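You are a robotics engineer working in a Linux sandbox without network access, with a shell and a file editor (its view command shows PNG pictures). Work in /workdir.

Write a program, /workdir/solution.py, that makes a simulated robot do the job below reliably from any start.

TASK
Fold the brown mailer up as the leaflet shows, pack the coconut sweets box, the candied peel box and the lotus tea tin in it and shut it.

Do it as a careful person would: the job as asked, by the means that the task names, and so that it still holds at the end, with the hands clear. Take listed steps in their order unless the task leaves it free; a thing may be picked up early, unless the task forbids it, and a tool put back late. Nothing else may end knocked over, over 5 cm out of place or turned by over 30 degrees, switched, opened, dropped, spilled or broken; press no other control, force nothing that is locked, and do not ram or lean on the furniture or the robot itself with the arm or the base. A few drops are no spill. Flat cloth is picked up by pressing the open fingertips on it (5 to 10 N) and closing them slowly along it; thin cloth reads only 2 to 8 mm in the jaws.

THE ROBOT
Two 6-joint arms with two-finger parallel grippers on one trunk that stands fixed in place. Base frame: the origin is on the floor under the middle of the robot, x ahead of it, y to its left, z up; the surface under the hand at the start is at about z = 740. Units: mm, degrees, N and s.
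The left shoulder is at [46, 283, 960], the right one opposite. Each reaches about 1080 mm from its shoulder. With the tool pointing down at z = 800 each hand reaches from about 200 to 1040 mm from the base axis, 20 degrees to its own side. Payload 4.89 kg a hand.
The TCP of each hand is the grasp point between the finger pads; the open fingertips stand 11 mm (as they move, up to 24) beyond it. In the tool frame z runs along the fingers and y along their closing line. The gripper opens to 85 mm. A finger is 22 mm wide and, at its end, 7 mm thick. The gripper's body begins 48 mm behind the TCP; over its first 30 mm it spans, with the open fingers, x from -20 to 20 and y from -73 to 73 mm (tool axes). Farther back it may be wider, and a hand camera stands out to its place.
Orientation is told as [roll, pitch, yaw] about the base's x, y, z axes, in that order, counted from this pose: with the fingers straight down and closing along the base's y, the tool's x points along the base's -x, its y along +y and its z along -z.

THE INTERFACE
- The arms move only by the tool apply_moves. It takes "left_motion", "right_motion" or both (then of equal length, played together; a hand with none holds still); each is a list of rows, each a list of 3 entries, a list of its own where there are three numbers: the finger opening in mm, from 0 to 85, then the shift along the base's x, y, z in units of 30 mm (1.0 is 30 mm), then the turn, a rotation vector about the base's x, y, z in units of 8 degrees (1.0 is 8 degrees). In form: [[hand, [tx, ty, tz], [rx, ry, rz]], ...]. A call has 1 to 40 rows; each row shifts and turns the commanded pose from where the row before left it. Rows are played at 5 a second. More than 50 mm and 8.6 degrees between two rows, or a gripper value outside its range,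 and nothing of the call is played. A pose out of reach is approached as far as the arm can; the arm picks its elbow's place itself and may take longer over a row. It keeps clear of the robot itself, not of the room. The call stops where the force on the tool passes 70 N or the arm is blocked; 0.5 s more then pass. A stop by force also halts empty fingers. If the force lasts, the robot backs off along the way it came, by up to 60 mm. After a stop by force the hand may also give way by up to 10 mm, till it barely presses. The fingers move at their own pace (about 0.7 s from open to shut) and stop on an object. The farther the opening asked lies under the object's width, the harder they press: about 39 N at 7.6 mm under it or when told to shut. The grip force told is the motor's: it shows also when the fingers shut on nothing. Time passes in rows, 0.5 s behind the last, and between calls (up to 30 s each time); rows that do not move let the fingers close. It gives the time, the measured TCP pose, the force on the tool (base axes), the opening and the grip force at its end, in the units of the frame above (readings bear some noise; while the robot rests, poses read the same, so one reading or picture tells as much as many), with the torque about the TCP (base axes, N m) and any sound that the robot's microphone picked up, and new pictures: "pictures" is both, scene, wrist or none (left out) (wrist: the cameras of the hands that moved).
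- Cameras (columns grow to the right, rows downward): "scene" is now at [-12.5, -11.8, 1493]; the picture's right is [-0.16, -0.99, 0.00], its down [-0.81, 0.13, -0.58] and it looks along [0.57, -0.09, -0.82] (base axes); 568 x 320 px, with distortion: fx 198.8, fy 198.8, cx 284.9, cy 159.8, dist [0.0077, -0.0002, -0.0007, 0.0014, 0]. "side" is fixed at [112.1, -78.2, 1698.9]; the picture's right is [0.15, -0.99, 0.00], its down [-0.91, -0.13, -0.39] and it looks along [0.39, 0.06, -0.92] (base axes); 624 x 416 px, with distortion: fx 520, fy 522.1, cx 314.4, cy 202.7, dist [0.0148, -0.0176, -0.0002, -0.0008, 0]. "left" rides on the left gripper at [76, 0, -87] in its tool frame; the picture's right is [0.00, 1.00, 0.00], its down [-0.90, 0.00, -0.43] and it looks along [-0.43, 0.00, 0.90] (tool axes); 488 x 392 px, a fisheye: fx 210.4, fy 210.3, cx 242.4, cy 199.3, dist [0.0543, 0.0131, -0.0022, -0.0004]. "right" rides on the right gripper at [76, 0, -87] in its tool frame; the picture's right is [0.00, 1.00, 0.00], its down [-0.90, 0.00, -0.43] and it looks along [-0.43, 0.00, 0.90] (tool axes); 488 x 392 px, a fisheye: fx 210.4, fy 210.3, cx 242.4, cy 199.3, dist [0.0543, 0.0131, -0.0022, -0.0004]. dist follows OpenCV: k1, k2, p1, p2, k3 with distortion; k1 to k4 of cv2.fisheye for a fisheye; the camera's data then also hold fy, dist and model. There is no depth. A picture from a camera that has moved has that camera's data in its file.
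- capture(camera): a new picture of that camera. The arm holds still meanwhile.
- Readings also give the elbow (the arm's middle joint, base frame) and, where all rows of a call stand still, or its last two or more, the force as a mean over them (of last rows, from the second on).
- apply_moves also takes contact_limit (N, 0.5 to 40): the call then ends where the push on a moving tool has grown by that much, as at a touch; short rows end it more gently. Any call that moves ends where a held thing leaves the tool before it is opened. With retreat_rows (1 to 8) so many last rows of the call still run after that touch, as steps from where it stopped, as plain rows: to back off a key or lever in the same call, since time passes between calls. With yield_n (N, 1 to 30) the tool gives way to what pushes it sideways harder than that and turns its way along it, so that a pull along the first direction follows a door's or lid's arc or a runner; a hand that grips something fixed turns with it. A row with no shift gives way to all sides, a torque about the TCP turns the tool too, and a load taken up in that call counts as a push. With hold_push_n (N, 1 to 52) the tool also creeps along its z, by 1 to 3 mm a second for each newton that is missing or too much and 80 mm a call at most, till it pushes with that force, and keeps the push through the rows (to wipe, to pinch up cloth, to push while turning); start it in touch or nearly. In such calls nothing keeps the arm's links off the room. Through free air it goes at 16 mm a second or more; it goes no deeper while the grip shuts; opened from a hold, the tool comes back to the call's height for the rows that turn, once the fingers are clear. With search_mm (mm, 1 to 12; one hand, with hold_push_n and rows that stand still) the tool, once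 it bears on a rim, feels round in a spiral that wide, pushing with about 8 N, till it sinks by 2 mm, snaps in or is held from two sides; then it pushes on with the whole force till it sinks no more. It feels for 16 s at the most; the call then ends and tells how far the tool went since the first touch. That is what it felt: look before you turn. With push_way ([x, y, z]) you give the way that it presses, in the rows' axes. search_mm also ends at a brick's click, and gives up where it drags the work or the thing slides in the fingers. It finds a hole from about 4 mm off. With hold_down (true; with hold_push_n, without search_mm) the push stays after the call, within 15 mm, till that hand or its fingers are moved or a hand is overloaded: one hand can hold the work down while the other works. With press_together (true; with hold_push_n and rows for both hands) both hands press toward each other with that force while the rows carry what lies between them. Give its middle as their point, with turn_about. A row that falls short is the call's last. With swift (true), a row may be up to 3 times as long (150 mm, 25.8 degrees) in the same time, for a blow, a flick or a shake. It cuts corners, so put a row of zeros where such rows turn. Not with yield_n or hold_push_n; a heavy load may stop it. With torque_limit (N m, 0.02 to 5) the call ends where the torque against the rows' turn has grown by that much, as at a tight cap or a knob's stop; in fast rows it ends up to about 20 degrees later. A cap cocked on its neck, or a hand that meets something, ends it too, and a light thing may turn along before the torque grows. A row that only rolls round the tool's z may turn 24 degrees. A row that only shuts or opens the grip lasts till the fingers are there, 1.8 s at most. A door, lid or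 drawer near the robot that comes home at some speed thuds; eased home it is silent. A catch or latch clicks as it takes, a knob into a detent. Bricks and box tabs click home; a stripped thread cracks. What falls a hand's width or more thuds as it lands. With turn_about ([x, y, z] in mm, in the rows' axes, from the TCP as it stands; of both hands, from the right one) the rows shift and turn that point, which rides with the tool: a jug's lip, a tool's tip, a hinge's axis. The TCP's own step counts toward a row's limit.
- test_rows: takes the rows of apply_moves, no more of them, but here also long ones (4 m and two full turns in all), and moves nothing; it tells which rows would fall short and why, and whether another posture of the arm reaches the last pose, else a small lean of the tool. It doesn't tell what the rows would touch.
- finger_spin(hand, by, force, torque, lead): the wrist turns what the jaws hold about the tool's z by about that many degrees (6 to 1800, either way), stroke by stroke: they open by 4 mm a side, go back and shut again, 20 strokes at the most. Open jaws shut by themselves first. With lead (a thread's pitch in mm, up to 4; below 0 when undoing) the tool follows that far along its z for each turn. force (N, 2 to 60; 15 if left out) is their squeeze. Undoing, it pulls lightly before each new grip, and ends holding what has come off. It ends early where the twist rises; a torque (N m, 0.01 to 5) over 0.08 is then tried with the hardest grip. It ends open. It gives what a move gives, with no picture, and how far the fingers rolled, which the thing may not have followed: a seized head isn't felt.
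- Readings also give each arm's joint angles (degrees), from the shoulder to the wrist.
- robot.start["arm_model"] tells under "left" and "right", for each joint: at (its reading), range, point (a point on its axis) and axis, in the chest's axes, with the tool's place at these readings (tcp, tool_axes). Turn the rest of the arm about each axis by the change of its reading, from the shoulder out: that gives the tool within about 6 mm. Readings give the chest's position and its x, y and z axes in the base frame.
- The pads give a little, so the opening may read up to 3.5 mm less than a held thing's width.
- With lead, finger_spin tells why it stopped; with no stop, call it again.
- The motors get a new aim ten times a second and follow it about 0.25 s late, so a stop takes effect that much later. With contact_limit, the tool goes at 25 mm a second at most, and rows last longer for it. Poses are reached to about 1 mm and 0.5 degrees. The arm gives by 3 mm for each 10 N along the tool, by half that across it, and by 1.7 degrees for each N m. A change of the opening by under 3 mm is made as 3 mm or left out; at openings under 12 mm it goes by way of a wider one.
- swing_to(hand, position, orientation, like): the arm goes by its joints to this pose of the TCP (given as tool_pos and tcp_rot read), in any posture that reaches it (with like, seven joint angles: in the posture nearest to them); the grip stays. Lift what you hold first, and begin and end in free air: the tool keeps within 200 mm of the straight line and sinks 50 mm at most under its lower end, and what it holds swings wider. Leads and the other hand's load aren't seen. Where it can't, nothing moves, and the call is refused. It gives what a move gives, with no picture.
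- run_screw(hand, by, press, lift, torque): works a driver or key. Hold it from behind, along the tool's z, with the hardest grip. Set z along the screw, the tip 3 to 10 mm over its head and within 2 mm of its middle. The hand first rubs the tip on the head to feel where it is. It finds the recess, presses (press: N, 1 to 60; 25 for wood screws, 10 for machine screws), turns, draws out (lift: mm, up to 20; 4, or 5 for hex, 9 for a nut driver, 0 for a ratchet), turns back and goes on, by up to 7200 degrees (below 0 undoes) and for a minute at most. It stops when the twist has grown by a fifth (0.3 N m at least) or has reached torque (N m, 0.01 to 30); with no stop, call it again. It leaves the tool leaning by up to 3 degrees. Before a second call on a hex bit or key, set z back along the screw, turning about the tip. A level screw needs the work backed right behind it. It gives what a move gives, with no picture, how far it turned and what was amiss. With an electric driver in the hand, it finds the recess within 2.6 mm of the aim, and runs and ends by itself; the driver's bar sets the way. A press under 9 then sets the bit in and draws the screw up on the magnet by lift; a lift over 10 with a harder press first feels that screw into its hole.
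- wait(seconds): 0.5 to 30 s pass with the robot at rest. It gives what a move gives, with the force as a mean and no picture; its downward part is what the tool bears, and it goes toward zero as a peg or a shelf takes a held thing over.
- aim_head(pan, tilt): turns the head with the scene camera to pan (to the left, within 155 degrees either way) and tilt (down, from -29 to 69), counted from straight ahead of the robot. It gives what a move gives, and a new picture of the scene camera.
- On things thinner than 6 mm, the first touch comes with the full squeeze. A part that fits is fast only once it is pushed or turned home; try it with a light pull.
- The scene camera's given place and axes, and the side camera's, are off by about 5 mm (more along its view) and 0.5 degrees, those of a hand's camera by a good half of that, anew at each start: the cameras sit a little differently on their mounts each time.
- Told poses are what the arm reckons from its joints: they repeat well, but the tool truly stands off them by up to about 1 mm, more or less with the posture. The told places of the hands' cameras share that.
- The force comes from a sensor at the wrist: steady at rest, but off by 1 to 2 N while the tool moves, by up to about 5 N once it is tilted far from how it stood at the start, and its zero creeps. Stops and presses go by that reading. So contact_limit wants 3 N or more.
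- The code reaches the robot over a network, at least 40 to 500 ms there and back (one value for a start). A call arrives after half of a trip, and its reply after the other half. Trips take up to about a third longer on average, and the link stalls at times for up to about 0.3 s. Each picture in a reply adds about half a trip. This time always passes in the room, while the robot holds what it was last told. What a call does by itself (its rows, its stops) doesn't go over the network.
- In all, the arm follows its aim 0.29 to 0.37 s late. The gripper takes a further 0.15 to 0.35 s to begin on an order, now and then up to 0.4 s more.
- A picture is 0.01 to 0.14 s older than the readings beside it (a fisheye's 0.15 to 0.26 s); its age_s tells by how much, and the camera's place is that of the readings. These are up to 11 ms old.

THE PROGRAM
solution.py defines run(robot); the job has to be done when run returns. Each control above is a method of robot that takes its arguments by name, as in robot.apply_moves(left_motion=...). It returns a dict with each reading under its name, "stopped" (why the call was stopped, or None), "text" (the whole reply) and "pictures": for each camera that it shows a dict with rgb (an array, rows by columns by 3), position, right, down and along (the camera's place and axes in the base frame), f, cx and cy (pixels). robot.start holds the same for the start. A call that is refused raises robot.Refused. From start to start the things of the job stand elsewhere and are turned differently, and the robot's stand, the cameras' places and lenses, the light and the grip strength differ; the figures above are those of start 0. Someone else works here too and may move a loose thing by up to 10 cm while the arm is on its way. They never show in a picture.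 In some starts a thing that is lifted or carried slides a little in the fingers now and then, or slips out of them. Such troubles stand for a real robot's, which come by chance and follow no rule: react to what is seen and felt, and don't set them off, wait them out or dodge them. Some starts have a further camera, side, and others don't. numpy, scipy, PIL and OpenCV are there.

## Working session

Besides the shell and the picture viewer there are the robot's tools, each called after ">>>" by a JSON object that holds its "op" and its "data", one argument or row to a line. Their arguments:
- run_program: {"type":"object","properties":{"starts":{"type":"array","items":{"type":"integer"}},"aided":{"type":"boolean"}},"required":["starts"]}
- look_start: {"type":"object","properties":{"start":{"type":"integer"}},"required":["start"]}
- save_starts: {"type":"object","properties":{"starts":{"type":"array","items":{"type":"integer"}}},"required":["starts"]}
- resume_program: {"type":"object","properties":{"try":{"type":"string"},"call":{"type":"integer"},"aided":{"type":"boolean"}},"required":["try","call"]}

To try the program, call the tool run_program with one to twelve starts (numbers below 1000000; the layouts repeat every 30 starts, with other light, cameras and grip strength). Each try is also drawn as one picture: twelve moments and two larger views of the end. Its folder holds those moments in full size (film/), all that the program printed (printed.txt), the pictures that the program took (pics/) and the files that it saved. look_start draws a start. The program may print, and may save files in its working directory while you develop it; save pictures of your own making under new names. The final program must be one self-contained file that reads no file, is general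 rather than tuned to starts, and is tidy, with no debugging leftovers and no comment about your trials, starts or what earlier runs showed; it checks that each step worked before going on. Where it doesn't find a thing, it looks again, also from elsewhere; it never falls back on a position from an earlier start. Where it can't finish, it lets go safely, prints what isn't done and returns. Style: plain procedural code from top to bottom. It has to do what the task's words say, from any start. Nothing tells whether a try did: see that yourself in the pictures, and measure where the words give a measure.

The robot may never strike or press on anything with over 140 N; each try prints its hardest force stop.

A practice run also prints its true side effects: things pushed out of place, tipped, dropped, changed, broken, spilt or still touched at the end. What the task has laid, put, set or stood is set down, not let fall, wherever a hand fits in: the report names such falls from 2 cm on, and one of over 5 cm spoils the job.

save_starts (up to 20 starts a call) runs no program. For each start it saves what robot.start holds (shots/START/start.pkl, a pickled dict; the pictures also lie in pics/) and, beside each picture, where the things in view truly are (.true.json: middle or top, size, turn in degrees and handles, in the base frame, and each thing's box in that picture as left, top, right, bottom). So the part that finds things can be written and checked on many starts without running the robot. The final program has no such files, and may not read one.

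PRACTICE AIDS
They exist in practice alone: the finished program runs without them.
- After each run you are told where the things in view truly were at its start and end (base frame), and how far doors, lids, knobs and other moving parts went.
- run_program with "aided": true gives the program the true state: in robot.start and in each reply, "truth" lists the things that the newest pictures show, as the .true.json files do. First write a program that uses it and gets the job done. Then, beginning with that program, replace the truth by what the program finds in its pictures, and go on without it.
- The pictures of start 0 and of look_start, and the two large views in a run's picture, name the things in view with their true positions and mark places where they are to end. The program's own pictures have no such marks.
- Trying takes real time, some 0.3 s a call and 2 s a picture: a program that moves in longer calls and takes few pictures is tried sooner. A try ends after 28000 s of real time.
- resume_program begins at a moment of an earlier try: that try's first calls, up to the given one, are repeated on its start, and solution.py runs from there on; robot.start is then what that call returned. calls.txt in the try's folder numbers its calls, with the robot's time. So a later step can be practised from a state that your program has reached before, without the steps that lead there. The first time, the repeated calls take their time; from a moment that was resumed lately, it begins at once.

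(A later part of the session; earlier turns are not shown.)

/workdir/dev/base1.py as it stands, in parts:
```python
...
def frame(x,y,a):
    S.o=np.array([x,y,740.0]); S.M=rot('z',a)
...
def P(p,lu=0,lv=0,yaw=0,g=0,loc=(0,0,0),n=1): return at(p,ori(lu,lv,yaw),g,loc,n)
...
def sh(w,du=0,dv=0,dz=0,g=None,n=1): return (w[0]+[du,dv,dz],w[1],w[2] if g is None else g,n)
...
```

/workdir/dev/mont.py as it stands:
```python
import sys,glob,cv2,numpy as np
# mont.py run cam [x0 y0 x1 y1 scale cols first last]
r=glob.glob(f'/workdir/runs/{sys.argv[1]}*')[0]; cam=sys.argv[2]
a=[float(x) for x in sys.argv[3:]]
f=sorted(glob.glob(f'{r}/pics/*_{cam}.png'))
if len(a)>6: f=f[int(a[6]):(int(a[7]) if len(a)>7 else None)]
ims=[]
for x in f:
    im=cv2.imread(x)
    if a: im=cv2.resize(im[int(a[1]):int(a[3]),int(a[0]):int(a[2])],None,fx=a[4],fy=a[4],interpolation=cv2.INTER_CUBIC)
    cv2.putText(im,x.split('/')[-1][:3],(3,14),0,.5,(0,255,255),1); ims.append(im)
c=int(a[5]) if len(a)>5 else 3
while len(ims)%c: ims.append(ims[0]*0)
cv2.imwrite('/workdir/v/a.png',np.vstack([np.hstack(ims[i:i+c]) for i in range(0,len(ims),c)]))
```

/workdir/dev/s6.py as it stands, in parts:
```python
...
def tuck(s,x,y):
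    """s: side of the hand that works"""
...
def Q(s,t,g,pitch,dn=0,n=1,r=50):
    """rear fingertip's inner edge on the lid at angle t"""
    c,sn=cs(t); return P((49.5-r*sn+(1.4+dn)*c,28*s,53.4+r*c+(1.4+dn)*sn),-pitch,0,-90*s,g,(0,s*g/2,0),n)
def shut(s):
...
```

```bash
cd /workdir && ls && ls dev && cat dev/base1.py && cat dev/mk.sh dev/last.sh
```

```text
dev
pics
runs
shots
solution.py
start0
v
base0.py
base1.py
cam.py
dry.py
last.sh
mk.sh
model.py
mont.py
s1.py
s2.py
s3.py
s4.py
s5.py
s6.py
t1.py
t2.py
t3.py
t4.py
t5.py
import numpy as np, cv2, json, pickle, time
from scipy.spatial.transform import Rotation as Rot
R0 = np.diag([-1.0, 1.0, -1.0])
HANDS=('left','right')
def rpy(r): return Rot.from_euler('xyz', r, degrees=True).as_matrix() @ R0
def rot(ax, a): return Rot.from_euler(ax, a, degrees=True).as_matrix()
class S: pass
def sync(r=None):
    r = r or S.last
    S.cmd = {h: (np.array(r[h+'_tool_pos'], float), rpy(r[h+'_tcp_rot']), min(85,max(0,r[h+'_finger_gap']))) for h in HANDS}
def truth():
    return {t['name'].replace('brown mailer ',''):t for t in S.last.get('truth',[])}
def init(robot):
    S.robot = robot; S.last = robot.start; sync()
    S.o=np.zeros(3); S.M=np.eye(3)
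def frame(x,y,a):
    S.o=np.array([x,y,740.0]); S.M=rot('z',a)
def W(p): return S.o+S.M@np.array(p,float)
def L(p): return S.M.T@(np.array(p,float)-S.o)
def between(a,b,step,turn,n=1):
    rv=Rot.from_matrix(b[1]@a[1].T).as_rotvec(degrees=True)
    return max(n,int(np.ceil(np.linalg.norm(b[0]-a[0])/step)),int(np.ceil(np.linalg.norm(rv)/turn)))
def blend(a,b,s):
    rv=Rot.from_matrix(b[1]@a[1].T).as_rotvec()
    return (a[0]+(b[0]-a[0])*s,Rot.from_rotvec(rv*s).as_matrix()@a[1],b[2])
def go(step=45, turn=8.4, **kw):
    """left/right: list of (p,R,g[,rows]) in the mailer frame"""
    tg = {h: kw.pop(h) for h in HANDS if h in kw}
    tg = {h: (v if isinstance(v,list) else [v]) for h,v in tg.items()}
    path=[]; prev={h:S.cmd[h] for h in tg}
    for i in range(max(len(v) for v in tg.values())):
        w={h:v[min(i,len(v)-1)] for h,v in tg.items()}
        nxt={h:(W(x[0]),S.M@x[1],x[2]) for h,x in w.items()}
        n=max(between(prev[h],nxt[h],step,turn,w[h][3] if len(w[h])>3 and i<len(tg[h]) else 1) for h in tg)
        path+=[{h:blend(prev[h],nxt[h],k/n) for h in tg} for k in range(1,n+1)]
        prev=nxt
    pic=kw.pop('pictures',None)
    while path:
        n=max(between(S.cmd[h],path[0][h],49,8.55) for h in tg)
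        path=[{h:blend(S.cmd[h],path[0][h],k/n) for h in tg} for k in range(1,n)]+path
        rows={h:[] for h in tg}
        for w in path[:40]:
            for h in tg:
                a,b=S.cmd[h],w[h]
                rows[h].append([float(b[2]),((b[0]-a[0])/30).tolist(),(Rot.from_matrix(b[1]@a[1].T).as_rotvec(degrees=True)/8).tolist()])
                S.cmd[h]=b
        k=dict(kw)
        if pic and len(path)<=40: k['pictures']=pic
        S.last = S.robot.apply_moves(**{h+'_motion':r for h,r in rows.items()},**k)
        why=S.last['stopped']
        if not why:
            for h in tg:
                if h+' hand out of reach' in S.last['text']:
                    print('SHORT',[l for l in S.last['text'].split('\n') if 'out of reach' in l])
                    S.cmd[h]=(np.array(S.last[h+'_tool_pos'], float), rpy(S.last[h+'_tcp_rot']), S.cmd[h][2])
            path=path[40:]; continue
        print('STOP',why[:60])
        for h in tg: S.cmd[h]=(np.array(S.last[h+'_tool_pos'], float), rpy(S.last[h+'_tcp_rot']), S.cmd[h][2])
        if 'left the tool' not in why: break
        path=path[min(int(why.split('row ')[1].split()[0]),len(path))-1:]
    return S.last
def short(n): return ''.join(w[0] for w in n.split()).upper()
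def log(tag=''):
    r=S.last; s=f"[{tag}] t={r['t']}"
    for h in HANDS:
        s+=f" {h[0]}:{np.round(L(r[h+'_tool_pos']),1).tolist()} F{np.round(S.M.T@np.array(r[h+'_contact_force']),1).tolist()} g{r[h+'_finger_gap']}"
    T=truth()
    s+='\n      '+' '.join(f"{short(n)}={t['now']:.0f}" for n,t in sorted(T.items()) if 'now' in t)
    if 'brown mailer' in T:
        t=T['brown mailer']; s+=f" M={t['centre']},{t['yaw']},{t['tilt']}"
    for l in r['text'].split('\n'):
        if any(k in l for k in ('sound','click','thud','heard','short')): s+='\n      '+l
    print(s)
def snap(cam='side'):
    return S.robot.capture(camera=cam)
def run(robot):
    import sys,traceback
    sys.stdout=open('log.txt','w')
    try:
        init(robot); main(robot)
    except Exception:
        print(traceback.format_exc())
    sys.stdout.close(); sys.stdout=sys.__stdout__
def Rzy(z,x):
    z=np.array(z,float); z/=np.linalg.norm(z); x=np.array(x,float); x=x-z*(x@z); x/=np.linalg.norm(x)
    return np.column_stack([x,np.cross(z,x),z])
def tframe():
    t=truth()['brown mailer']; frame(t['centre'][0],t['centre'][1],t['yaw']+90)
def tipoff(g):
    return 11+np.sqrt(57.5**2-(37-(85.4-g)/2)**2)-44
def at(p,R,g=0,loc=(0,0,0),n=1):
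    """pose that puts the point loc (tool axes, from the middle of the tip) at p"""
    return (np.array(p,float)-R@(np.array(loc,float)+[0,0,tipoff(g)]),R,g,n)
def hinge_moment(h,o,ax):
    r=S.last; F=np.array(r[h+'_contact_force']); M=np.array(r[h+'_moment'])
    return float((M+np.cross((np.array(r[h+'_tool_pos'])-W(o))/1000,F))@(S.M@np.array(ax,float)))
def brief(tag,h,names,o=None,ax=None):
    T=truth(); r=S.last
    s=f"[{tag}] {h[0]}:{np.round(L(r[h+'_tool_pos']),1).tolist()} F{np.round(S.M.T@np.array(r[h+'_contact_force']),1).tolist()} "
    if o is not None: s+=f"M={hinge_moment(h,o,ax):.3f} "
    A={short(n):t['now'] for n,t in T.items() if 'now' in t}
    s+=' '.join(f"{n}={A.get(n)}" for n in names.split())
    t=T.get('brown mailer')
    if t: s+=f" {t['centre']},{t['yaw']},{t['tilt']}"
    print(s)
def hold(n=3):
    go(**{h:(L(S.cmd[h][0]),S.M.T@S.cmd[h][1],S.cmd[h][2],n) for h in HANDS})
def cs(a): return np.cos(np.radians(a)),np.sin(np.radians(a))
def ori(lu=0,lv=0,yaw=0): return rot('y',lu)@rot('x',-lv)@rot('z',yaw)@R0
def P(p,lu=0,lv=0,yaw=0,g=0,loc=(0,0,0),n=1): return at(p,ori(lu,lv,yaw),g,loc,n)
def here(h): return (L(S.cmd[h][0]),S.M.T@S.cmd[h][1],S.cmd[h][2],1)
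def sh(w,du=0,dv=0,dz=0,g=None,n=1): return (w[0]+[du,dv,dz],w[1],w[2] if g is None else g,n)
def upto(w,z): return (np.array([w[0][0],w[0][1],z]),w[1],w[2],1)
def A3(tag,names=''):
    T=truth(); r=S.last
    s=f"[{tag}] t={r['t']:.0f} "+' '.join(f"{h[0]}F{np.round(S.M.T@np.array(r[h+'_contact_force'])).astype(int).tolist()}" for h in HANDS)+' '
    A={short(n):t['now'] for n,t in T.items() if 'now' in t}
    s+=' '.join(f"{n}={A[n]:.0f}" for n in (names.split() or sorted(A)) if n in A)
    t=T.get('brown mailer')
    if t: s+=f" M{np.round(L(t['centre'])).astype(int).tolist()} a{t['yaw']+90:.0f} tilt{t['tilt']}"
    for l in r['text'].split('\n'):
        if any(k in l for k in ('sound','click','thud','heard','short')): s+=' | '+l
    print(s.replace(', ',','))
cd /workdir; cat dev/base1.py dev/s[1-6].py > solution.py; cat >> solution.py
cd /workdir; r=$(ls -d runs/* | tail -1); echo $(date +%H:%M) $r; cut -c1-220 $r/log.txt | tail -${N:-70}; [ $# -gt 0 ] && python3 dev/mont.py $(basename $r) "$@"; true
```

```bash
cd /workdir && cat dev/s1.py dev/s2.py dev/s3.py
```

```text
def two(z,v=125): return {h:P((0,s*v,z)) for h,s in(('left',1),('right',-1))}
def slide(x,y,a=0):
    tframe(); go(**two(60))
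    for i in range(3):
        tframe()
        if abs(S.o[0]-x)<3 and abs(S.o[1]-y)<10 and abs(truth()['brown mailer']['yaw']+90-a)<2: break
        go(**two(10)); go(**two(0.3),step=6)
        frame(x,y,a)
        go(**two(0.3),step=3.5,turn=1.5); go(**two(20),step=6); A3('slid','x')
    tframe()
def lidpose(a):
    c,s=cs(a); off=np.interp(a,[8,15,75,105,148],[24,28,22,14,7])
    R=rot('z',np.interp(a,[60,110],[22,0]))@ori(0,-np.interp(a,[100,150],[45,15]),-90)
    p=np.array([49,-63,1.4])+169*np.array([c,0,s])+off*np.array([s,0,-c]); p[2]=max(p[2],12)
    return at(p,R,0)
def backwall(edge):
    SS=lambda z,lean,n=1:P((-93.5,25,z),lean,0,-90,85,(0,-42.5,0) ,n)
    H=lambda z,n=1:P((-8,25,z),4,0,-90,85,(0,42.5,0),n)
    print(SS(0,0)[0],H(0)[0])
    go(left=[SS(40,-20),SS(12,-20)],right=[sh(lidpose(8),20,-60,40),sh(lidpose(8),20,-50,0)])
    lever=edge+93.5
    go(left=SS(2.8-lever*.29,-21),step=4); A3('seesaw','FW')
    go(right=lidpose(8),step=20); A3('under','FW')
    go(left=[SS(2.8-lever*.15,-9,4),H(-6,5)]); A3('hold','FW BW L RLW')
    go(right=[lidpose(b) for b in list(range(20,91,10))],step=20); A3('top','BW L TF RLW')
    go(right=[lidpose(b) for b in list(range(80,39,-10))],step=20); A3('back','BW L TF RLW')
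    F=lambda z:P((0,168,z),0,15,-90,60,(11,0,0))
    go(left=[H(30),F(30),F(12)]); go(left=F(-5),step=6); A3('flap','BW L TF RLW')
    go(right=[lidpose(b) for b in range(50,121,10)],step=16); A3('up','BW L TF RLW')
    def D(a,r):
        c,s=cs(a); return P(np.array([49,-40,1.4])+r*np.array([c,0,s])+1.4*np.array([s,0,-c]),15,0,-90,0,(0,-7,0))
    go(right=[lidpose(130),D(130,150),D(132,100),D(134,44)],step=16); A3('slid','BW L TF RBE')
    for a in (146,152,158):
        go(right=D(a,44),step=4); A3(f'top{a}','BW L TF RBE LBE')
    S.last=S.robot.wait(seconds=5); A3('top','BW L TF RBE')
    go(right=[D(140,44),D(120,50),D(120,120),sh(D(100,150),0,0,0),D(75,150)],step=20); A3('back','BW L TF RBE')
    go(right=[sh(here('right'),20,-130,30)],left=F(60)); A3('free')
def frontwall(s):
    a,b=('left','right')[::s]
    H=lambda z:P((10,52*s,z),-17,0,0,50,(11,0,0))
    def B(t,lu=None):
        c,sn=cs(t); d=np.array([-c,0,sn]); n=np.array([-sn,0,-c]); hinge=np.array([-49,-60*s,1.4])
        R=ori(np.interp(t,[0,60,140],[-18,-25,-35]),0,175*s)
        p=hinge+53.3*d+1.4*n+np.interp(t,[0,65],[16,13])*R[:,2] if t<65 else hinge+41*d+1.4*n
        return at(p,R,0,(11,0,0))
    go(**{a:[P((-30,180*s,200),0,0,0,50),P((-30,180*s,200),0,0,0,50),H(60),H(12)],b:[P((-30,-180*s,150),0,0,-60*s if s>0 else 100*s),P((-60,-180*s,100),0,0,90*s),P((-110,-100*s,50),-15,0,175*s),sh(B(0),-15,0,40)]})
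    go(**{a:H(-8),b:sh(B(0),-7,0,-2)},step=10); A3('hold','FW')
    go(**{b:[B(x) for x in range(0,61,10)]},step=6)
    go(**{b:[B(x) for x in list(range(70,141,10))+[147]]},step=8); A3('top','FW LFE RFE')
    S.last=S.robot.wait(seconds=8)
    go(**{b:[B(x) for x in range(130,69,-10)]},step=10); A3('back','FW')
    go(**{b:sh(here(b),-20,0,60),a:H(70)},step=20); A3('free')
def park(h,z=200):
    s=1 if h=='left' else -1
    w=here(h); go(**{h:[upto(w,max(w[0][2],140)),P((-30,230*s,z),0,0,0,w[2])]})
def GW(s,z=19,g=0,du=0): return P((-49+du,-50*s,z),0,-22*s,90*s,g)[:2]+(g,1)
def grab(s):
    """the hand of the far side takes the front wall"""
    a='right' if s>0 else 'left'
    base=GW(s)
    go(**{a:[sh(base,-4,-25*s,70,g=34),sh(base,-4,0,0,g=34)]},step=30)
    go(**{a:[sh(base,-2,0,0,g=0),sh(base,0,0,0,g=0,n=2)]}); A3(f'grab {S.last[a+"_finger_gap"]}','FW')
def letgo(s):
    a='right' if s>0 else 'left'
    base=GW(s)
    go(**{a:[sh(base,0,0,0,g=34),sh(base,-4,0,0,g=34),sh(base,-4,-25*s,70,g=34)]},step=30); A3('letgo')
def ears(s):
    b='left' if s>0 else 'right'
    N='L' if s>0 else 'R'
    def BE(a,u,v,z=16): return P((u,v*s,z),np.interp(a,[45,110],[0,-20]),np.interp(a,[90,150],[38,25])*s,-90*s)
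    def FE(a,u,v,z=16): return P((u,v*s,z),0,np.interp(a,[90,150],[30,15])*s,0)
    back=[(0,79,118),(20,63,124),(45,40,120),(70,27,111),(90,20,100),(110,18,89),(130,19,77),(150,26,65),(160,32,61)]
    front=[(0,-61,118),(20,-53,120),(45,-39,119),(70,-27,109),(90,-22,98),(110,-17,92),(130,-14,81),(150,-18,68),(160,-24,62)]
    go(**{b:[BE(0,90,190,90),BE(0,90,170,30),BE(0,90,118)]},step=30); A3('at',f'{N}BE BW')
    go(**{b:[BE(*x) for x in back[:7]]+[BE(140,22,70)]},step=6); A3('be',f'{N}BE BW FW')
    S.last=S.robot.wait(seconds=3); A3('held',f'{N}BE BW')
    go(**{b:[BE(*x) for x in back[6:3:-1]]+[BE(80,15,125,25),BE(80,0,160,80)]},step=12); A3('free',f'{N}BE BW')
    go(**{b:[FE(0,-76,150,80),FE(0,-76,118)]},step=30)
    go(**{b:[FE(*x) for x in front[:8]]},step=6); A3(f'fe',f'{N}FE {N}BE FW')
    S.last=S.robot.wait(seconds=3); A3('held',f'{N}FE')
    go(**{b:[FE(*x) for x in front[6:3:-1]]+[FE(80,-22,125,25),FE(80,-22,160,80)]},step=12); A3('free',f'{N}FE {N}BE BW')
def carry(s,x,y):
    a='right' if s>0 else 'left'
    frame(x,y,0); go(**{a:sh(GW(s),0,0,.5)},step=15); go(**{a:GW(s)}); A3('carried','FW BW')
def rolled(w,s,a):
    Q=rot('x',-a*s); o=np.array([0,93*s,1.4])
    return (o+Q@(w[0]-o),Q@w[1],w[2],1)
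def setlid(s,top=93,T=5):
    b='left' if s>0 else 'right'
    def B(a):
        c,sn=cs(a); return P(np.array([49,55*s,1.4])+170*np.array([c,0,sn])+1.4*np.array([sn,0,-c]),30,0,-90*s,0,(0,-7*s,0))
    go(**{b:[P((60,180*s,200),0,0,-45*s),P((130,140*s,220),30,0,-90*s),sh(B(70),0,0,50),B(70)]})
    go(**{b:[B(a) for a in (80,88,top)]},step=15); S.last=S.robot.wait(seconds=T); A3(f'held {T}','BW L')
    go(**{b:[B(a) for a in (84,72)]},step=15); A3('rel','BW L')
    go(**{b:[P((130,140*s,220),30,0,-90*s),P((60,200*s,200),0,0,-45*s)]})
def sidewall(s,set=True):
    a,b=('right','left')[::s]; N='L' if s>0 else 'R'; names=f'{N}OW {N}WT {N}IW BW {N}BE {N}FE'
    def F(v,z,g,lean,which,n=1):
        """inner edge of the outer (1) or the inner (-1) fingertip at v, z"""
        return P((0,v*s,z),0,lean*s,0,g,(0,which*s*g/2,0),n)
    def lift(t,deep=15):
        c,sn=cs(t); lean=np.interp(t,[0,25,90],[42,28,10]); lc,ls=cs(lean)
        return F(93+114.5*c+1.4*sn-deep*ls,1.4+114.5*sn-1.4*c-deep*lc,30,lean,1)
    def face(t,r):
        wt=min(t*.68,90); c,sn=cs(t); wc,ws=cs(wt)
        return 93-7*ws-r*sn+1.4*c, 54.9+7*wc+r*c+1.4*sn
    def over(t):
        v,z=face(t,34); return F(v-3*cs(t)[1],z,30,np.interp(t,[0,90],[10,0]),1)
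    r0=10
    first=rolled(lift(0),-s,r0)
    go(**{a:rolled(GW(s),-s,r0),b:[sh(first,0,15*s,70)]},step=30); 
    go(**{b:sh(first,0,15*s,-5)},step=30);A3('at',names)
    go(**{b:[rolled(lift(t),-s,r0*(1-t/30)) for t in (0,10,20,30)],a:[rolled(GW(s),-s,r0*(1-t/30)) for t in (0,10,20,30)]},step=8); A3('l30',names)
    go(**{b:[lift(t) for t in range(40,91,10)]},step=12); A3('l90',names)
    go(**{b:[over(x) for x in range(15,106,15)]},step=8); A3(f'over',names)
    S.last=S.robot.wait(seconds=3)
    go(**{b:[over(x) for x in (75,45)]+[F(100,105,30,10,1),F(150,115,30,25,1)]},step=15); A3('rest',names)
    if set: setlid(s)
    go(**{b:[F(150,115,58,45,-1),F(150,85,58,45,-1)]},step=30); A3('again',names)
    go(**{b:[F(125,86,58,45,-1),F(93,90,58,45,-1),F(*face(50,36),58,45,-1)]},step=10); A3('t50',names)
    for t,r,lean,g in ((70,36,40,58),(90,36,33,58),(105,37,22,52),(120,39,12,46),(135,42,4,40),(150,45,0,33)):
        v,z=face(t,r); go(**{b:F(v,z,g,lean,-1,3)},step=8); A3(f't{t} {S.last[b+"_finger_gap"]} {S.last[b+"_grip_force"]}',names)
    for g,z in ((24,13),(17,13.5),(11,14),(4,14)):
        go(**{b:F(94.6-max(g,10)/2-g/2,z,g,0,-1,4)}); A3(f'g{g} {S.last[b+"_finger_gap"]} {S.last[b+"_grip_force"]}',names)
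    go(**{b:[P((0,89.5*s,14),0,0,0,30,n=5),P((0,89.5*s,80),0,0,0,30)]},step=20); A3('free',names)
```

```bash
cd /workdir && cat dev/s4.py dev/s5.py dev/s6.py; cat dev/dry.py
```

```text
def pick(h,c,yaw,w,off,lean):
    c=L(c); R=rot('z',yaw)@ori(-lean,0,0); c=c+rot('z',yaw)@np.array([off,0,0])
    G=lambda z,g,n=1:at((c[0],c[1],z),R,w)[:2]+(g,n)
    z=2+11*cs(lean)[1]
    go(**{h:[G(150,w+20),G(40,w+20)]}); go(**{h:G(z,w+20)},step=15); go(**{h:G(z,0,2)}); A3(f'pick {S.last[h+"_finger_gap"]}','x')
    go(**{h:G(45,0)},step=15); where(); return z
def place(h,u,v,w,z,lean):
    s=1 if h=='left' else -1
    G=lambda u,v,z,g,n=1:P((u,v,z),-lean,0,0,w)[:2]+(g,n)
    go(**{h:G(-30,200*s,60,0)},step=25)
    go(**{h:[G(-25,150*s,78,0),G(u-14,v,78,0),G(u,v,66,0),G(u,v,z+16,0)]},step=20); where()
    go(**{h:G(u,v,z+1.5,0)},step=4,contact_limit=4); A3('down','BW L'); where()
    w0=here(h); go(**{h:sh(w0,g=w+7,n=2)}); go(**{h:[G(u,v,60,w+7),G(u-10,v,85,w+7)]},step=25); A3('placed','BW L')
def nudge(h,u,v0,v1,lean):
    G=lambda v,z,n=1:P((u,v,z),-lean,0,0,0,n=n)
    go(**{h:[G(v0,70,4),G(v0,17)]},step=20); go(**{h:G(v1,17)},step=6); go(**{h:[G(v1-np.sign(v1)*6,17),G(v0,85)]},step=20,pictures='wrist'); where()
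def where():
    print('   ',' '.join(f"{n[:4]}{np.round(L(t['centre'])).astype(int).tolist()},{t['yaw']:.0f},{t['tilt']}" for n,t in truth().items() if 'box' in n or 'tin' in n))
def pack():
    z=pick('right',[658,-246,752],20,44,0,20); place('right',20,-26,44,z,20); nudge('right',20,12,-21,20); go(right=P((-30,-230,200),0,0,0))
    z=pick('left',[439,266,751],29,36,0,10); place('left',3,30,36,z,10); nudge('left',3,-4,28,10); go(left=P((-30,230,200),0,0,0))
    z=pick('right',[508,-287,750],-131,36,-16,10); place('right',-13,-5,36,z,10); snap('right')
    go(right=P((-30,-230,200),0,0,0),pictures='both'); where()
def TOP(s,z=130,g=0,n=1): return P((50,-30*s,z),0,-18*s,90*s,0)[:2]+(g,n)
def wing(s):
    a,b=('right','left')[::s]; N='L' if s>0 else 'R'; names=f'{N}LW BW L TF'
    up=sh(TOP(s,g=44),0,-25*s,78)
    def F(t,r=34,z=108):
        c,sn=cs(t); n=np.array([c,sn*s,0]); R=ori(np.interp(t,[0,90,150],[0,-12,-20]),np.interp(t,[0,90,150],[28,20,5])*s,0)
        m=R.T@n; reach=11*abs(m[0])+7*abs(m[1])
        return at(np.array([50-r*sn,(82+r*c)*s,z])+n*(1.4+reach),R,0)
    go(**{a:[P((0,-170*s,230),0,0,45*s,44),up],b:[P((40,200*s,200),0,10*s,0),sh(F(0),24,25*s,50)]})
    go(**{a:TOP(s,g=44),b:sh(F(0),24,0,0)},step=25); go(**{a:TOP(s,n=2)}); A3(f'top {S.last[a+"_finger_gap"]}',names)
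    for ts in ((0,15,30,45),(60,75,90),(105,120,135),(150,),(162,)):
        go(**{b:[F(t) for t in ts]},step=7); A3(f'w{ts[-1]}',names)
    snap(b)
    S.last=S.robot.wait(seconds=6); A3('held',names)
    go(**{b:[F(t) for t in (140,115,90,80)]+[sh(F(80),-20,50*s,60)]},step=12); A3('free',names)
    go(**{a:TOP(s,g=44,n=2)}); go(**{a:up,b:P((-30,230*s,230))},step=30); A3('free',names)
def SW(s,g=0,n=1): return P((-18,-89.3*s,33),-20,0,0,9)[:2]+(g,n)
def tuck(s,x,y):
    """s: side of the hand that works"""
    a,b=('right','left')[::s]; names='TF L BW LLW RLW'
    grip=P((50,25*s,161),0,15*s,-90*s,0)
    def bent(pitch,back):
        Q=rot('y',-pitch); K=np.array([49.5,0,149]); c,sn=cs(back)
        return (np.array([49.5+95.6*sn+back*.12,0,53.4+95.6*c])+Q@(grip[0]-K),Q@grip[1],0,1)
    go(**{b:[P((0,170*s,240),0,0,-45*s,34)],a:[P((-50,-170*s,140),-10,0,0,34),sh(SW(s,34),-16,0,45)]})
    go(**{a:SW(s,34)},step=20); go(**{a:SW(s,3,2)}); A3(f'side {S.last[a+"_finger_gap"]}',names)
    frame(x,y,0); go(**{a:sh(SW(s,3),0,0,.5),b:sh(grip,0,15*s,50,g=34)},step=15)
    go(**{a:SW(s,3),b:sh(grip,g=34)},step=25); go(**{b:sh(grip,n=2)}); A3(f'pinch {S.last[b+"_finger_gap"]}',names)
    go(**{b:[bent(p,p*.1) for p in range(10,71,10)]+[bent(76,8)]},turn=6); A3('pitched',names)
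    for back in (14,20,25):
        go(**{b:bent(76,back)},step=4); A3(f'back{back}',names)
    S.last=S.robot.wait(seconds=4)
    go(**{b:[bent(70,12),bent(60,0)]},turn=6,step=8); w=here(b); go(**{b:sh(w,g=30,n=2)})
    w=here(b); go(**{b:[sh(w,*(-55*w[1][:,2])),P((-10,40*s,235),0,15*s,-90*s,30)]},step=25); A3('let',names)
    go(**{a:SW(s,34,2)}); go(**{a:[sh(SW(s,0),-16,0,45,g=34)]},step=25); A3('off',names)
def Q(s,t,g,pitch,dn=0,n=1,r=50):
    """rear fingertip's inner edge on the lid at angle t"""
    c,sn=cs(t); return P((49.5-r*sn+(1.4+dn)*c,28*s,53.4+r*c+(1.4+dn)*sn),-pitch,0,-90*s,g,(0,s*g/2,0),n)
def shut(s):
    a,b=('right','left')[::s]; names='TF L BW FW LLW RLW'
    G=lambda u,z,v=42:P((u,-v*s,z),-10,-20*s,0,0,(-11,0,0))
    g=46
    def T(f,r=33,off=1.4):
        c,sn=cs(f); return P((49.5-r*sn+off*c,28*s,149+r*c+off*sn),42,0,-90*s,g,(0,-s*g/2,0))
    go(**{a:G(-38,75),b:[sh(T(50),10,0,45),T(50,33,10)]},step=30)
    go(**{a:G(-38,48)},step=3,contact_limit=5); go(**{a:sh(here(a),0,0,-4)}); A3(f'rim {L(S.last[a+"_tool_pos"])-G(-38,0)[0]}',names)
    for fs in ((55,65),(75,),(85,),(95,),(105,),(118,)):
        go(**{b:[T(f) for f in fs]},step=4); A3(f't{fs[-1]}',names)
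    go(**{b:Q(s,0,g,-42)},step=4); A3('straddle',names)
    for ts in ((10,20),(30,40),(48,),(54,)):
        go(**{b:[Q(s,t,g,t-42) for t in ts]},step=6,turn=4); A3(f'q{ts[-1]}',names)
    snap(a)
    go(**{b:[Q(s,55,g+5,10,n=2),Q(s,56,g+12,6,n=2)]},turn=4); A3('rel',names)
    go(**{b:[Q(s,57,g+22,3,n=2),Q(s,58,80,0,n=2)]},turn=4); A3('rel',names)
    for t in (64,70,74):
        go(**{b:Q(s,t,80,0)},step=3,contact_limit=20); A3(f'c{t}',names)
        if S.last['stopped']: return
    go(**{a:[G(-40,61),G(-62,63,60),G(-80,100,120)]},step=8); A3('in',names);snap(a)
    for t in (80,86,90,94):
        go(**{b:Q(s,t,80,0)},step=3,contact_limit=20); A3(f'c{t}',names)
        if S.last['stopped']: return
    go(**{b:Q(s,94,80,0,-5)},step=2); A3('home',names)
    S.last=S.robot.wait(seconds=10); A3('held',names)
    go(**{b:[Q(s,90,80,0),Q(s,80,80,0),Q(s,70,80,0),sh(Q(s,70,80,0),0,0,50)]},step=5); A3('off',names); snap(a)
    S.last=S.robot.wait(seconds=20); A3('end'); snap('side')
"""kinematic stand-in for the robot: reports near misses between the hands/arms. usage: dry.py [start] (runs solution.main)"""
import sys,pickle,numpy as np,copy
sys.path.insert(0,'/workdir/dev'); import model as M
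from scipy.spatial.transform import Rotation as Rot
from scipy.spatial import cKDTree
class Fake:
    class Refused(Exception): pass
    def __init__(s,n=0,truth=None):
        s.start=pickle.load(open(f'/workdir/shots/{n}/start.pkl','rb')); s.t=0; s.n=0; s.truth=truth or []
        s.p={h:np.array(s.start[h+'_tool_pos'],float) for h in('left','right')}
        s.R={h:Rot.from_euler('xyz',s.start[h+'_tcp_rot'],degrees=True).as_matrix()@M.R0 for h in s.p}
        s.g={h:85. for h in s.p}; s.q={h:np.array(s.start[h+'_joint angles'],float) for h in s.p}
        s.start['truth']=s.truth; s.obst={}; s.out=[]
    def reply(s):
        r={'t':round(s.t,1),'stopped':None,'text':'','truth':s.truth,'pictures':{}}
        for h in s.p:
            r[h+'_tool_pos']=s.p[h].tolist(); r[h+'_tcp_rot']=Rot.from_matrix(s.R[h]@M.R0).as_euler('xyz',degrees=True).tolist()
            r[h+'_contact_force']=[0,0,0]; r[h+'_moment']=[0,0,0]; r[h+'_finger_gap']=max(2.8,s.g[h]); r[h+'_grip_force']=0; r[h+'_joint angles']=s.q[h].tolist()
        return r
    def wait(s,seconds): s.n+=1; s.t+=seconds; return s.reply()
    def capture(s,camera): s.n+=1; return {'pictures':{}}
    def apply_moves(s,**k):
        s.n+=1; rows={h:k[h+'_motion'] for h in s.p if k.get(h+'_motion')}; worst={}
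        def note(key,d,lim,i):
            if d<lim and d<worst.get(key,(1e9,))[0]: worst[key]=(d,i)
        N=len(next(iter(rows.values()))); s.t+=N*.2+.8
        for i in range(N):
            for h in rows:
                g,t,r=rows[h][i]; assert np.linalg.norm(t)*30<=50.01 and np.linalg.norm(r)*8<=8.61 and 0<=g<=85,(g,t,r)
                s.p[h]=s.p[h]+30*np.array(t); s.R[h]=Rot.from_rotvec(8*np.array(r),degrees=True).as_matrix()@s.R[h]; s.g[h]=g
                s.q[h],e=M.ik(h,s.p[h],s.R[h],s.q[h]); note(h[0]+'.ik',-e*300,-1,i)
                rg=np.array([x for x in M.AM[h]['range']],float)
                for j in M.J: note(f'{h[0]}.j{j+1}',min(s.q[h][j]-rg[j][0],rg[j][1]-s.q[h][j]),3,i)
            if i%2 and i<N-1: continue
            X={h:np.vstack(list(M.world((s.p[h],s.R[h],s.g[h])).values()))[::3] for h in s.p}; C={h:M.capsules(h,s.q[h]) for h in s.p}
            if np.linalg.norm(s.p['left']-s.p['right'])<330:
                note('hands',cKDTree(X['left']).query(X['right'],distance_upper_bound=30)[0].min(),15,i)
            for a in('fore','w1','w2','w3'):
                for b in('fore','w1','w2','w3'):
                    A,B=C['left'][a],C['right'][b]; note('arms',M.segdist(A[0],A[1],B[0],B[1])-A[2]-B[2],20,i)
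            for h in rows:
                for kk in('base','upper'):
                    note(f'{h[0]}.hand/{kk}',M.ptseg(X[h],*C[h][kk][:2]).min()-C[h][kk][2],20,i)
                    for m in('w1','w2'): note(f'{h[0]}.{m}/{kk}',M.segdist(*C[h][m][:2],*C[h][kk][:2])-C[h][m][2]-C[h][kk][2],20,i)
                for m in('fore','w1','w2'): note(f'{h[0]}.{m}/table',min(C[h][m][0][2],C[h][m][1][2])-C[h][m][2]-740,60,i)
                near=X[h][X[h][:,0]<175]
                if len(near): note(h[0]+'.stand',near[:,2].min()-797,15,i)
                for name,(a,b,r) in s.obst.items():
                    note(f'{h[0]}/{name}',M.ptseg(X[h],a,b).min()-r,12,i)
                    for m in('fore','w1','w2'): note(f'{h[0]}.{m}/{name}',M.segdist(*C[h][m][:2],a,b)-r-C[h][m][2],20,i)
        if worst: print(f'  !! call {s.n} ({N} rows):',' '.join(f'{k}={d:.0f}@{i+1}' for k,(d,i) in worst.items()))
        return s.reply()
if __name__=='__main__':
    G={}; exec(open('/workdir/solution.py').read(),G)
    x,y=map(float,sys.argv[1:3])
    r=Fake(0,[{'name':'brown mailer','centre':[x,y,741],'yaw':-90,'tilt':0}])
    G['A3']=lambda tag,n='':print(f'[{tag}]',end=' ')
    G['init'](r); G['main'](r); print('t',r.t)
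```

```bash
cd /workdir && python3 - <<'E'
s=open('dev/s6.py').read()
s=s.replace("G=lambda u,z,v=42:P((u,-v*s,z),-10,-20*s,0,0,(-11,0,0))","G=lambda u,z,v=48:P((u,-v*s,z),-10,-26*s,0,0,(-11,0,0))")
s=s.replace("Q(s,58,80,0,n=2)","Q(s,58,72,0,n=2)").replace("Q(s,t,80,0)","Q(s,t,72,0)").replace(",80,0,-5)",",72,0,-5)").replace("Q(s,90,80,0),Q(s,80,80,0),Q(s,70,80,0),sh(Q(s,70,80,0)","Q(s,90,72,0),Q(s,80,72,0),Q(s,70,72,0),sh(Q(s,70,72,0)")
s=s.replace("G(-62,63,60),G(-80,100,120)","G(-62,63,70),G(-80,100,130)")
open('dev/s6.py','w').write(s)
E
sh dev/mk.sh <<'E'
def main(robot):
    frame(426,60,0); tuck(1,510,20); shut(1)
E
python3 dev/dry.py 426 60
```

```text
[side 3.0] [pinch 2.8]   !! call 7 (16 rows): l.w2/table=58@16
[pitched]   !! call 8 (3 rows): l.w2/table=56@3
[back14]   !! call 9 (3 rows): l.w2/table=53@3
[back20]   !! call 10 (3 rows): l.w2/table=50@3
[back25] [let] [off] [rim [ 0.  0. 44.]] [t65] [t75] [t85] [t95] [t105] [t118] [straddle] [q20] [q40] [q48] [q54] [rel] [rel] [c64] [c70]   !! call 36 (2 rows): hands=14@2
[c74]   !! call 37 (17 rows): hands=2@3
[in] [c80] [c86] [c90] [c94] [home] [held] [off] [end] t 105.20000000000005
```

```bash
cd /workdir && sed -i 's/G(-40,61),G(-62,63,70),G(-80,100,130)/G(-40,61,58),G(-52,63,90),G(-80,100,140)/' dev/s6.py && sh dev/mk.sh <<'E'
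def main(robot):
    frame(426,60,0); tuck(1,510,20); shut(1)
E
python3 dev/dry.py 426 60
```

```text
[side 3.0] [pinch 2.8]   !! call 7 (16 rows): l.w2/table=58@16
[pitched]   !! call 8 (3 rows): l.w2/table=56@3
[back14]   !! call 9 (3 rows): l.w2/table=53@3
[back20]   !! call 10 (3 rows): l.w2/table=50@3
[back25] [let] [off] [rim [ 0.  0. 44.]] [t65] [t75] [t85] [t95] [t105] [t118] [straddle] [q20] [q40] [q48] [q54] [rel] [rel] [c64] [c70]   !! call 36 (2 rows): hands=14@2
[c74]   !! call 37 (17 rows): hands=11@1
[in] [c80] [c86] [c90] [c94] [home] [held] [off] [end] t 105.20000000000005
```

>>> {"op": "resume_program", "data": {
  "try": "033_start0",
  "call": 147,
  "aided": true
}}

```text
start 0: the program ran to its end; ended at 461 s after 48 calls; force stops 0; side effects: none; picture: runs/047_start0/film.png
truly, at the start (base frame, mm): brown mailer middle [441.0, -40.0, 741.0], turned -87.0 degrees; coconut sweets box middle [439.0, 266.0, 751.0], turned -151.0 degrees; brown mailer inside top [445.0, -40.0, 743.0], turned -87.0 degrees; candied peel box middle [508.0, -287.0, 750.0], turned 49.0 degrees; lotus tea tin middle [658.0, -246.0, 752.0], turned 50.0 degrees; filter housing middle [601.0, -378.0, 807.0], turned -90.0 degrees; filter housing middle [496.0, -378.0, 807.0], turned -90.0 degrees; filter housing middle [391.0, -378.0, 807.0], turned -90.0 degrees; yellow end piece middle [571.0, -458.0, 747.0], turned -90.0 degrees; yellow end piece middle [481.0, -458.0, 747.0], turned -90.0 degrees; brown mailer left lid wing middle [585.0, 68.0, 741.0], turned to 0.0 degrees (shut 90.0, open 0.0); brown mailer left back ear middle [509.0, 74.0, 741.0], turned to 0.0 degrees (shut 90.0, open 0.0); yellow end piece middle [391.0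, -458.0, 747.0], turned -90.0 degrees; leaflet middle [785.0, 15.0, 873.0], turned -90.0 degrees; brown mailer left inner wall middle [432.0, 139.0, 741.0], turned to -0.0 degrees (shut 90.0, open 0.0); brown mailer right inner wall middle [449.0, -219.0, 741.0], turned to 0.0 degrees (shut 90.0, open 0.0)
truly, at the end (base frame, mm): brown mailer middle [510.0, 20.0, 741.0], turned -84.0 degrees; coconut sweets box middle [439.0, 266.0, 751.0], turned -151.0 degrees; brown mailer inside top [514.0, 20.0, 743.0], turned -84.0 degrees; candied peel box middle [508.0, -287.0, 750.0], turned 49.0 degrees; lotus tea tin middle [658.0, -246.0, 752.0], turned 50.0 degrees; brown mailer lid middle [511.0, 20.0, 792.0], turned to 91.5 degrees (shut 90.0, open 0.0); brown mailer left wall top middle [501.0, 110.0, 795.0], turned to 80.2 degrees (shut 90.0, open 0.0); brown mailer front wall middle [461.0, 15.0, 768.0], turned to 89.2 degrees (shut 90.0, open 0.0); brown mailer tuck flap middle [464.0, 15.0, 767.0], turned to 88.0 degrees (shut 90.0, open 0.0); brown mailer left lid wing middle [503.0, 100.0, 773.0], turned to 95.4 degrees (shut 90.0, open 0.0); brown mailer left inner wall middle [502.0, 106.0, 770.0], turned to 98.9 degrees (shut 90.0, open 0.0); brown mailer left outer wall middle [501.0, 113.0, 768.0], turned to 89.5 degrees (shut 90.0, open 0.0); brown mailer right wall top middle [519.0, -70.0, 795.0], turned to 81.8 degrees (shut 90.0, open 0.0); brown mailer back wall middle [558.0, 25.0, 768.0], turned to 91.3 degrees (shut 90.0, open 0.0); brown mailer right outer wall middle [520.0, -73.0, 768.0], turned to 89.5 degrees (shut 90.0, open 0.0); brown mailer right inner wall middle [519.0, -66.0, 770.0], turned to 97.4 degrees (shut 90.0, open 0.0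)
truly, parts that move: brown mailer left lid wing turns from 90 (shut) to 0 (open) degrees: 0 at the start, 0 to 95.6 on the way, 95.4 at the end; brown mailer left back ear turns from 90 (shut) to 0 (open) degrees: 0 at the start, 0 to 0 on the way, 0 at the end; brown mailer left inner wall turns from 90 (shut) to 0 (open) degrees: -0 at the start, -0 to 98.9 on the way, 98.9 at the end; brown mailer right inner wall turns from 90 (shut) to 0 (open) degrees: 0 at the start, 0 to 98.9 on the way, 97.4 at the end; brown mailer tuck flap turns from 90 (shut) to 0 (open) degrees: 0.1 at the start, 0.1 to 118.3 on the way, 88 at the end; brown mailer lid turns from 90 (shut) to 0 (open) degrees: 0.3 at the start, -17 to 91.5 on the way, 91.5 at the end; brown mailer left wall top turns from 90 (shut) to 0 (open) degrees: 80.2 at the start, 80.2 to 80.2 on the way, 80.2 at the end; brown mailer right lid wing turns from 90 (shut) to 0 (open) degrees: 93.3 at the start, 93.2 to 93.3 on the way, 93.2 at the end
```

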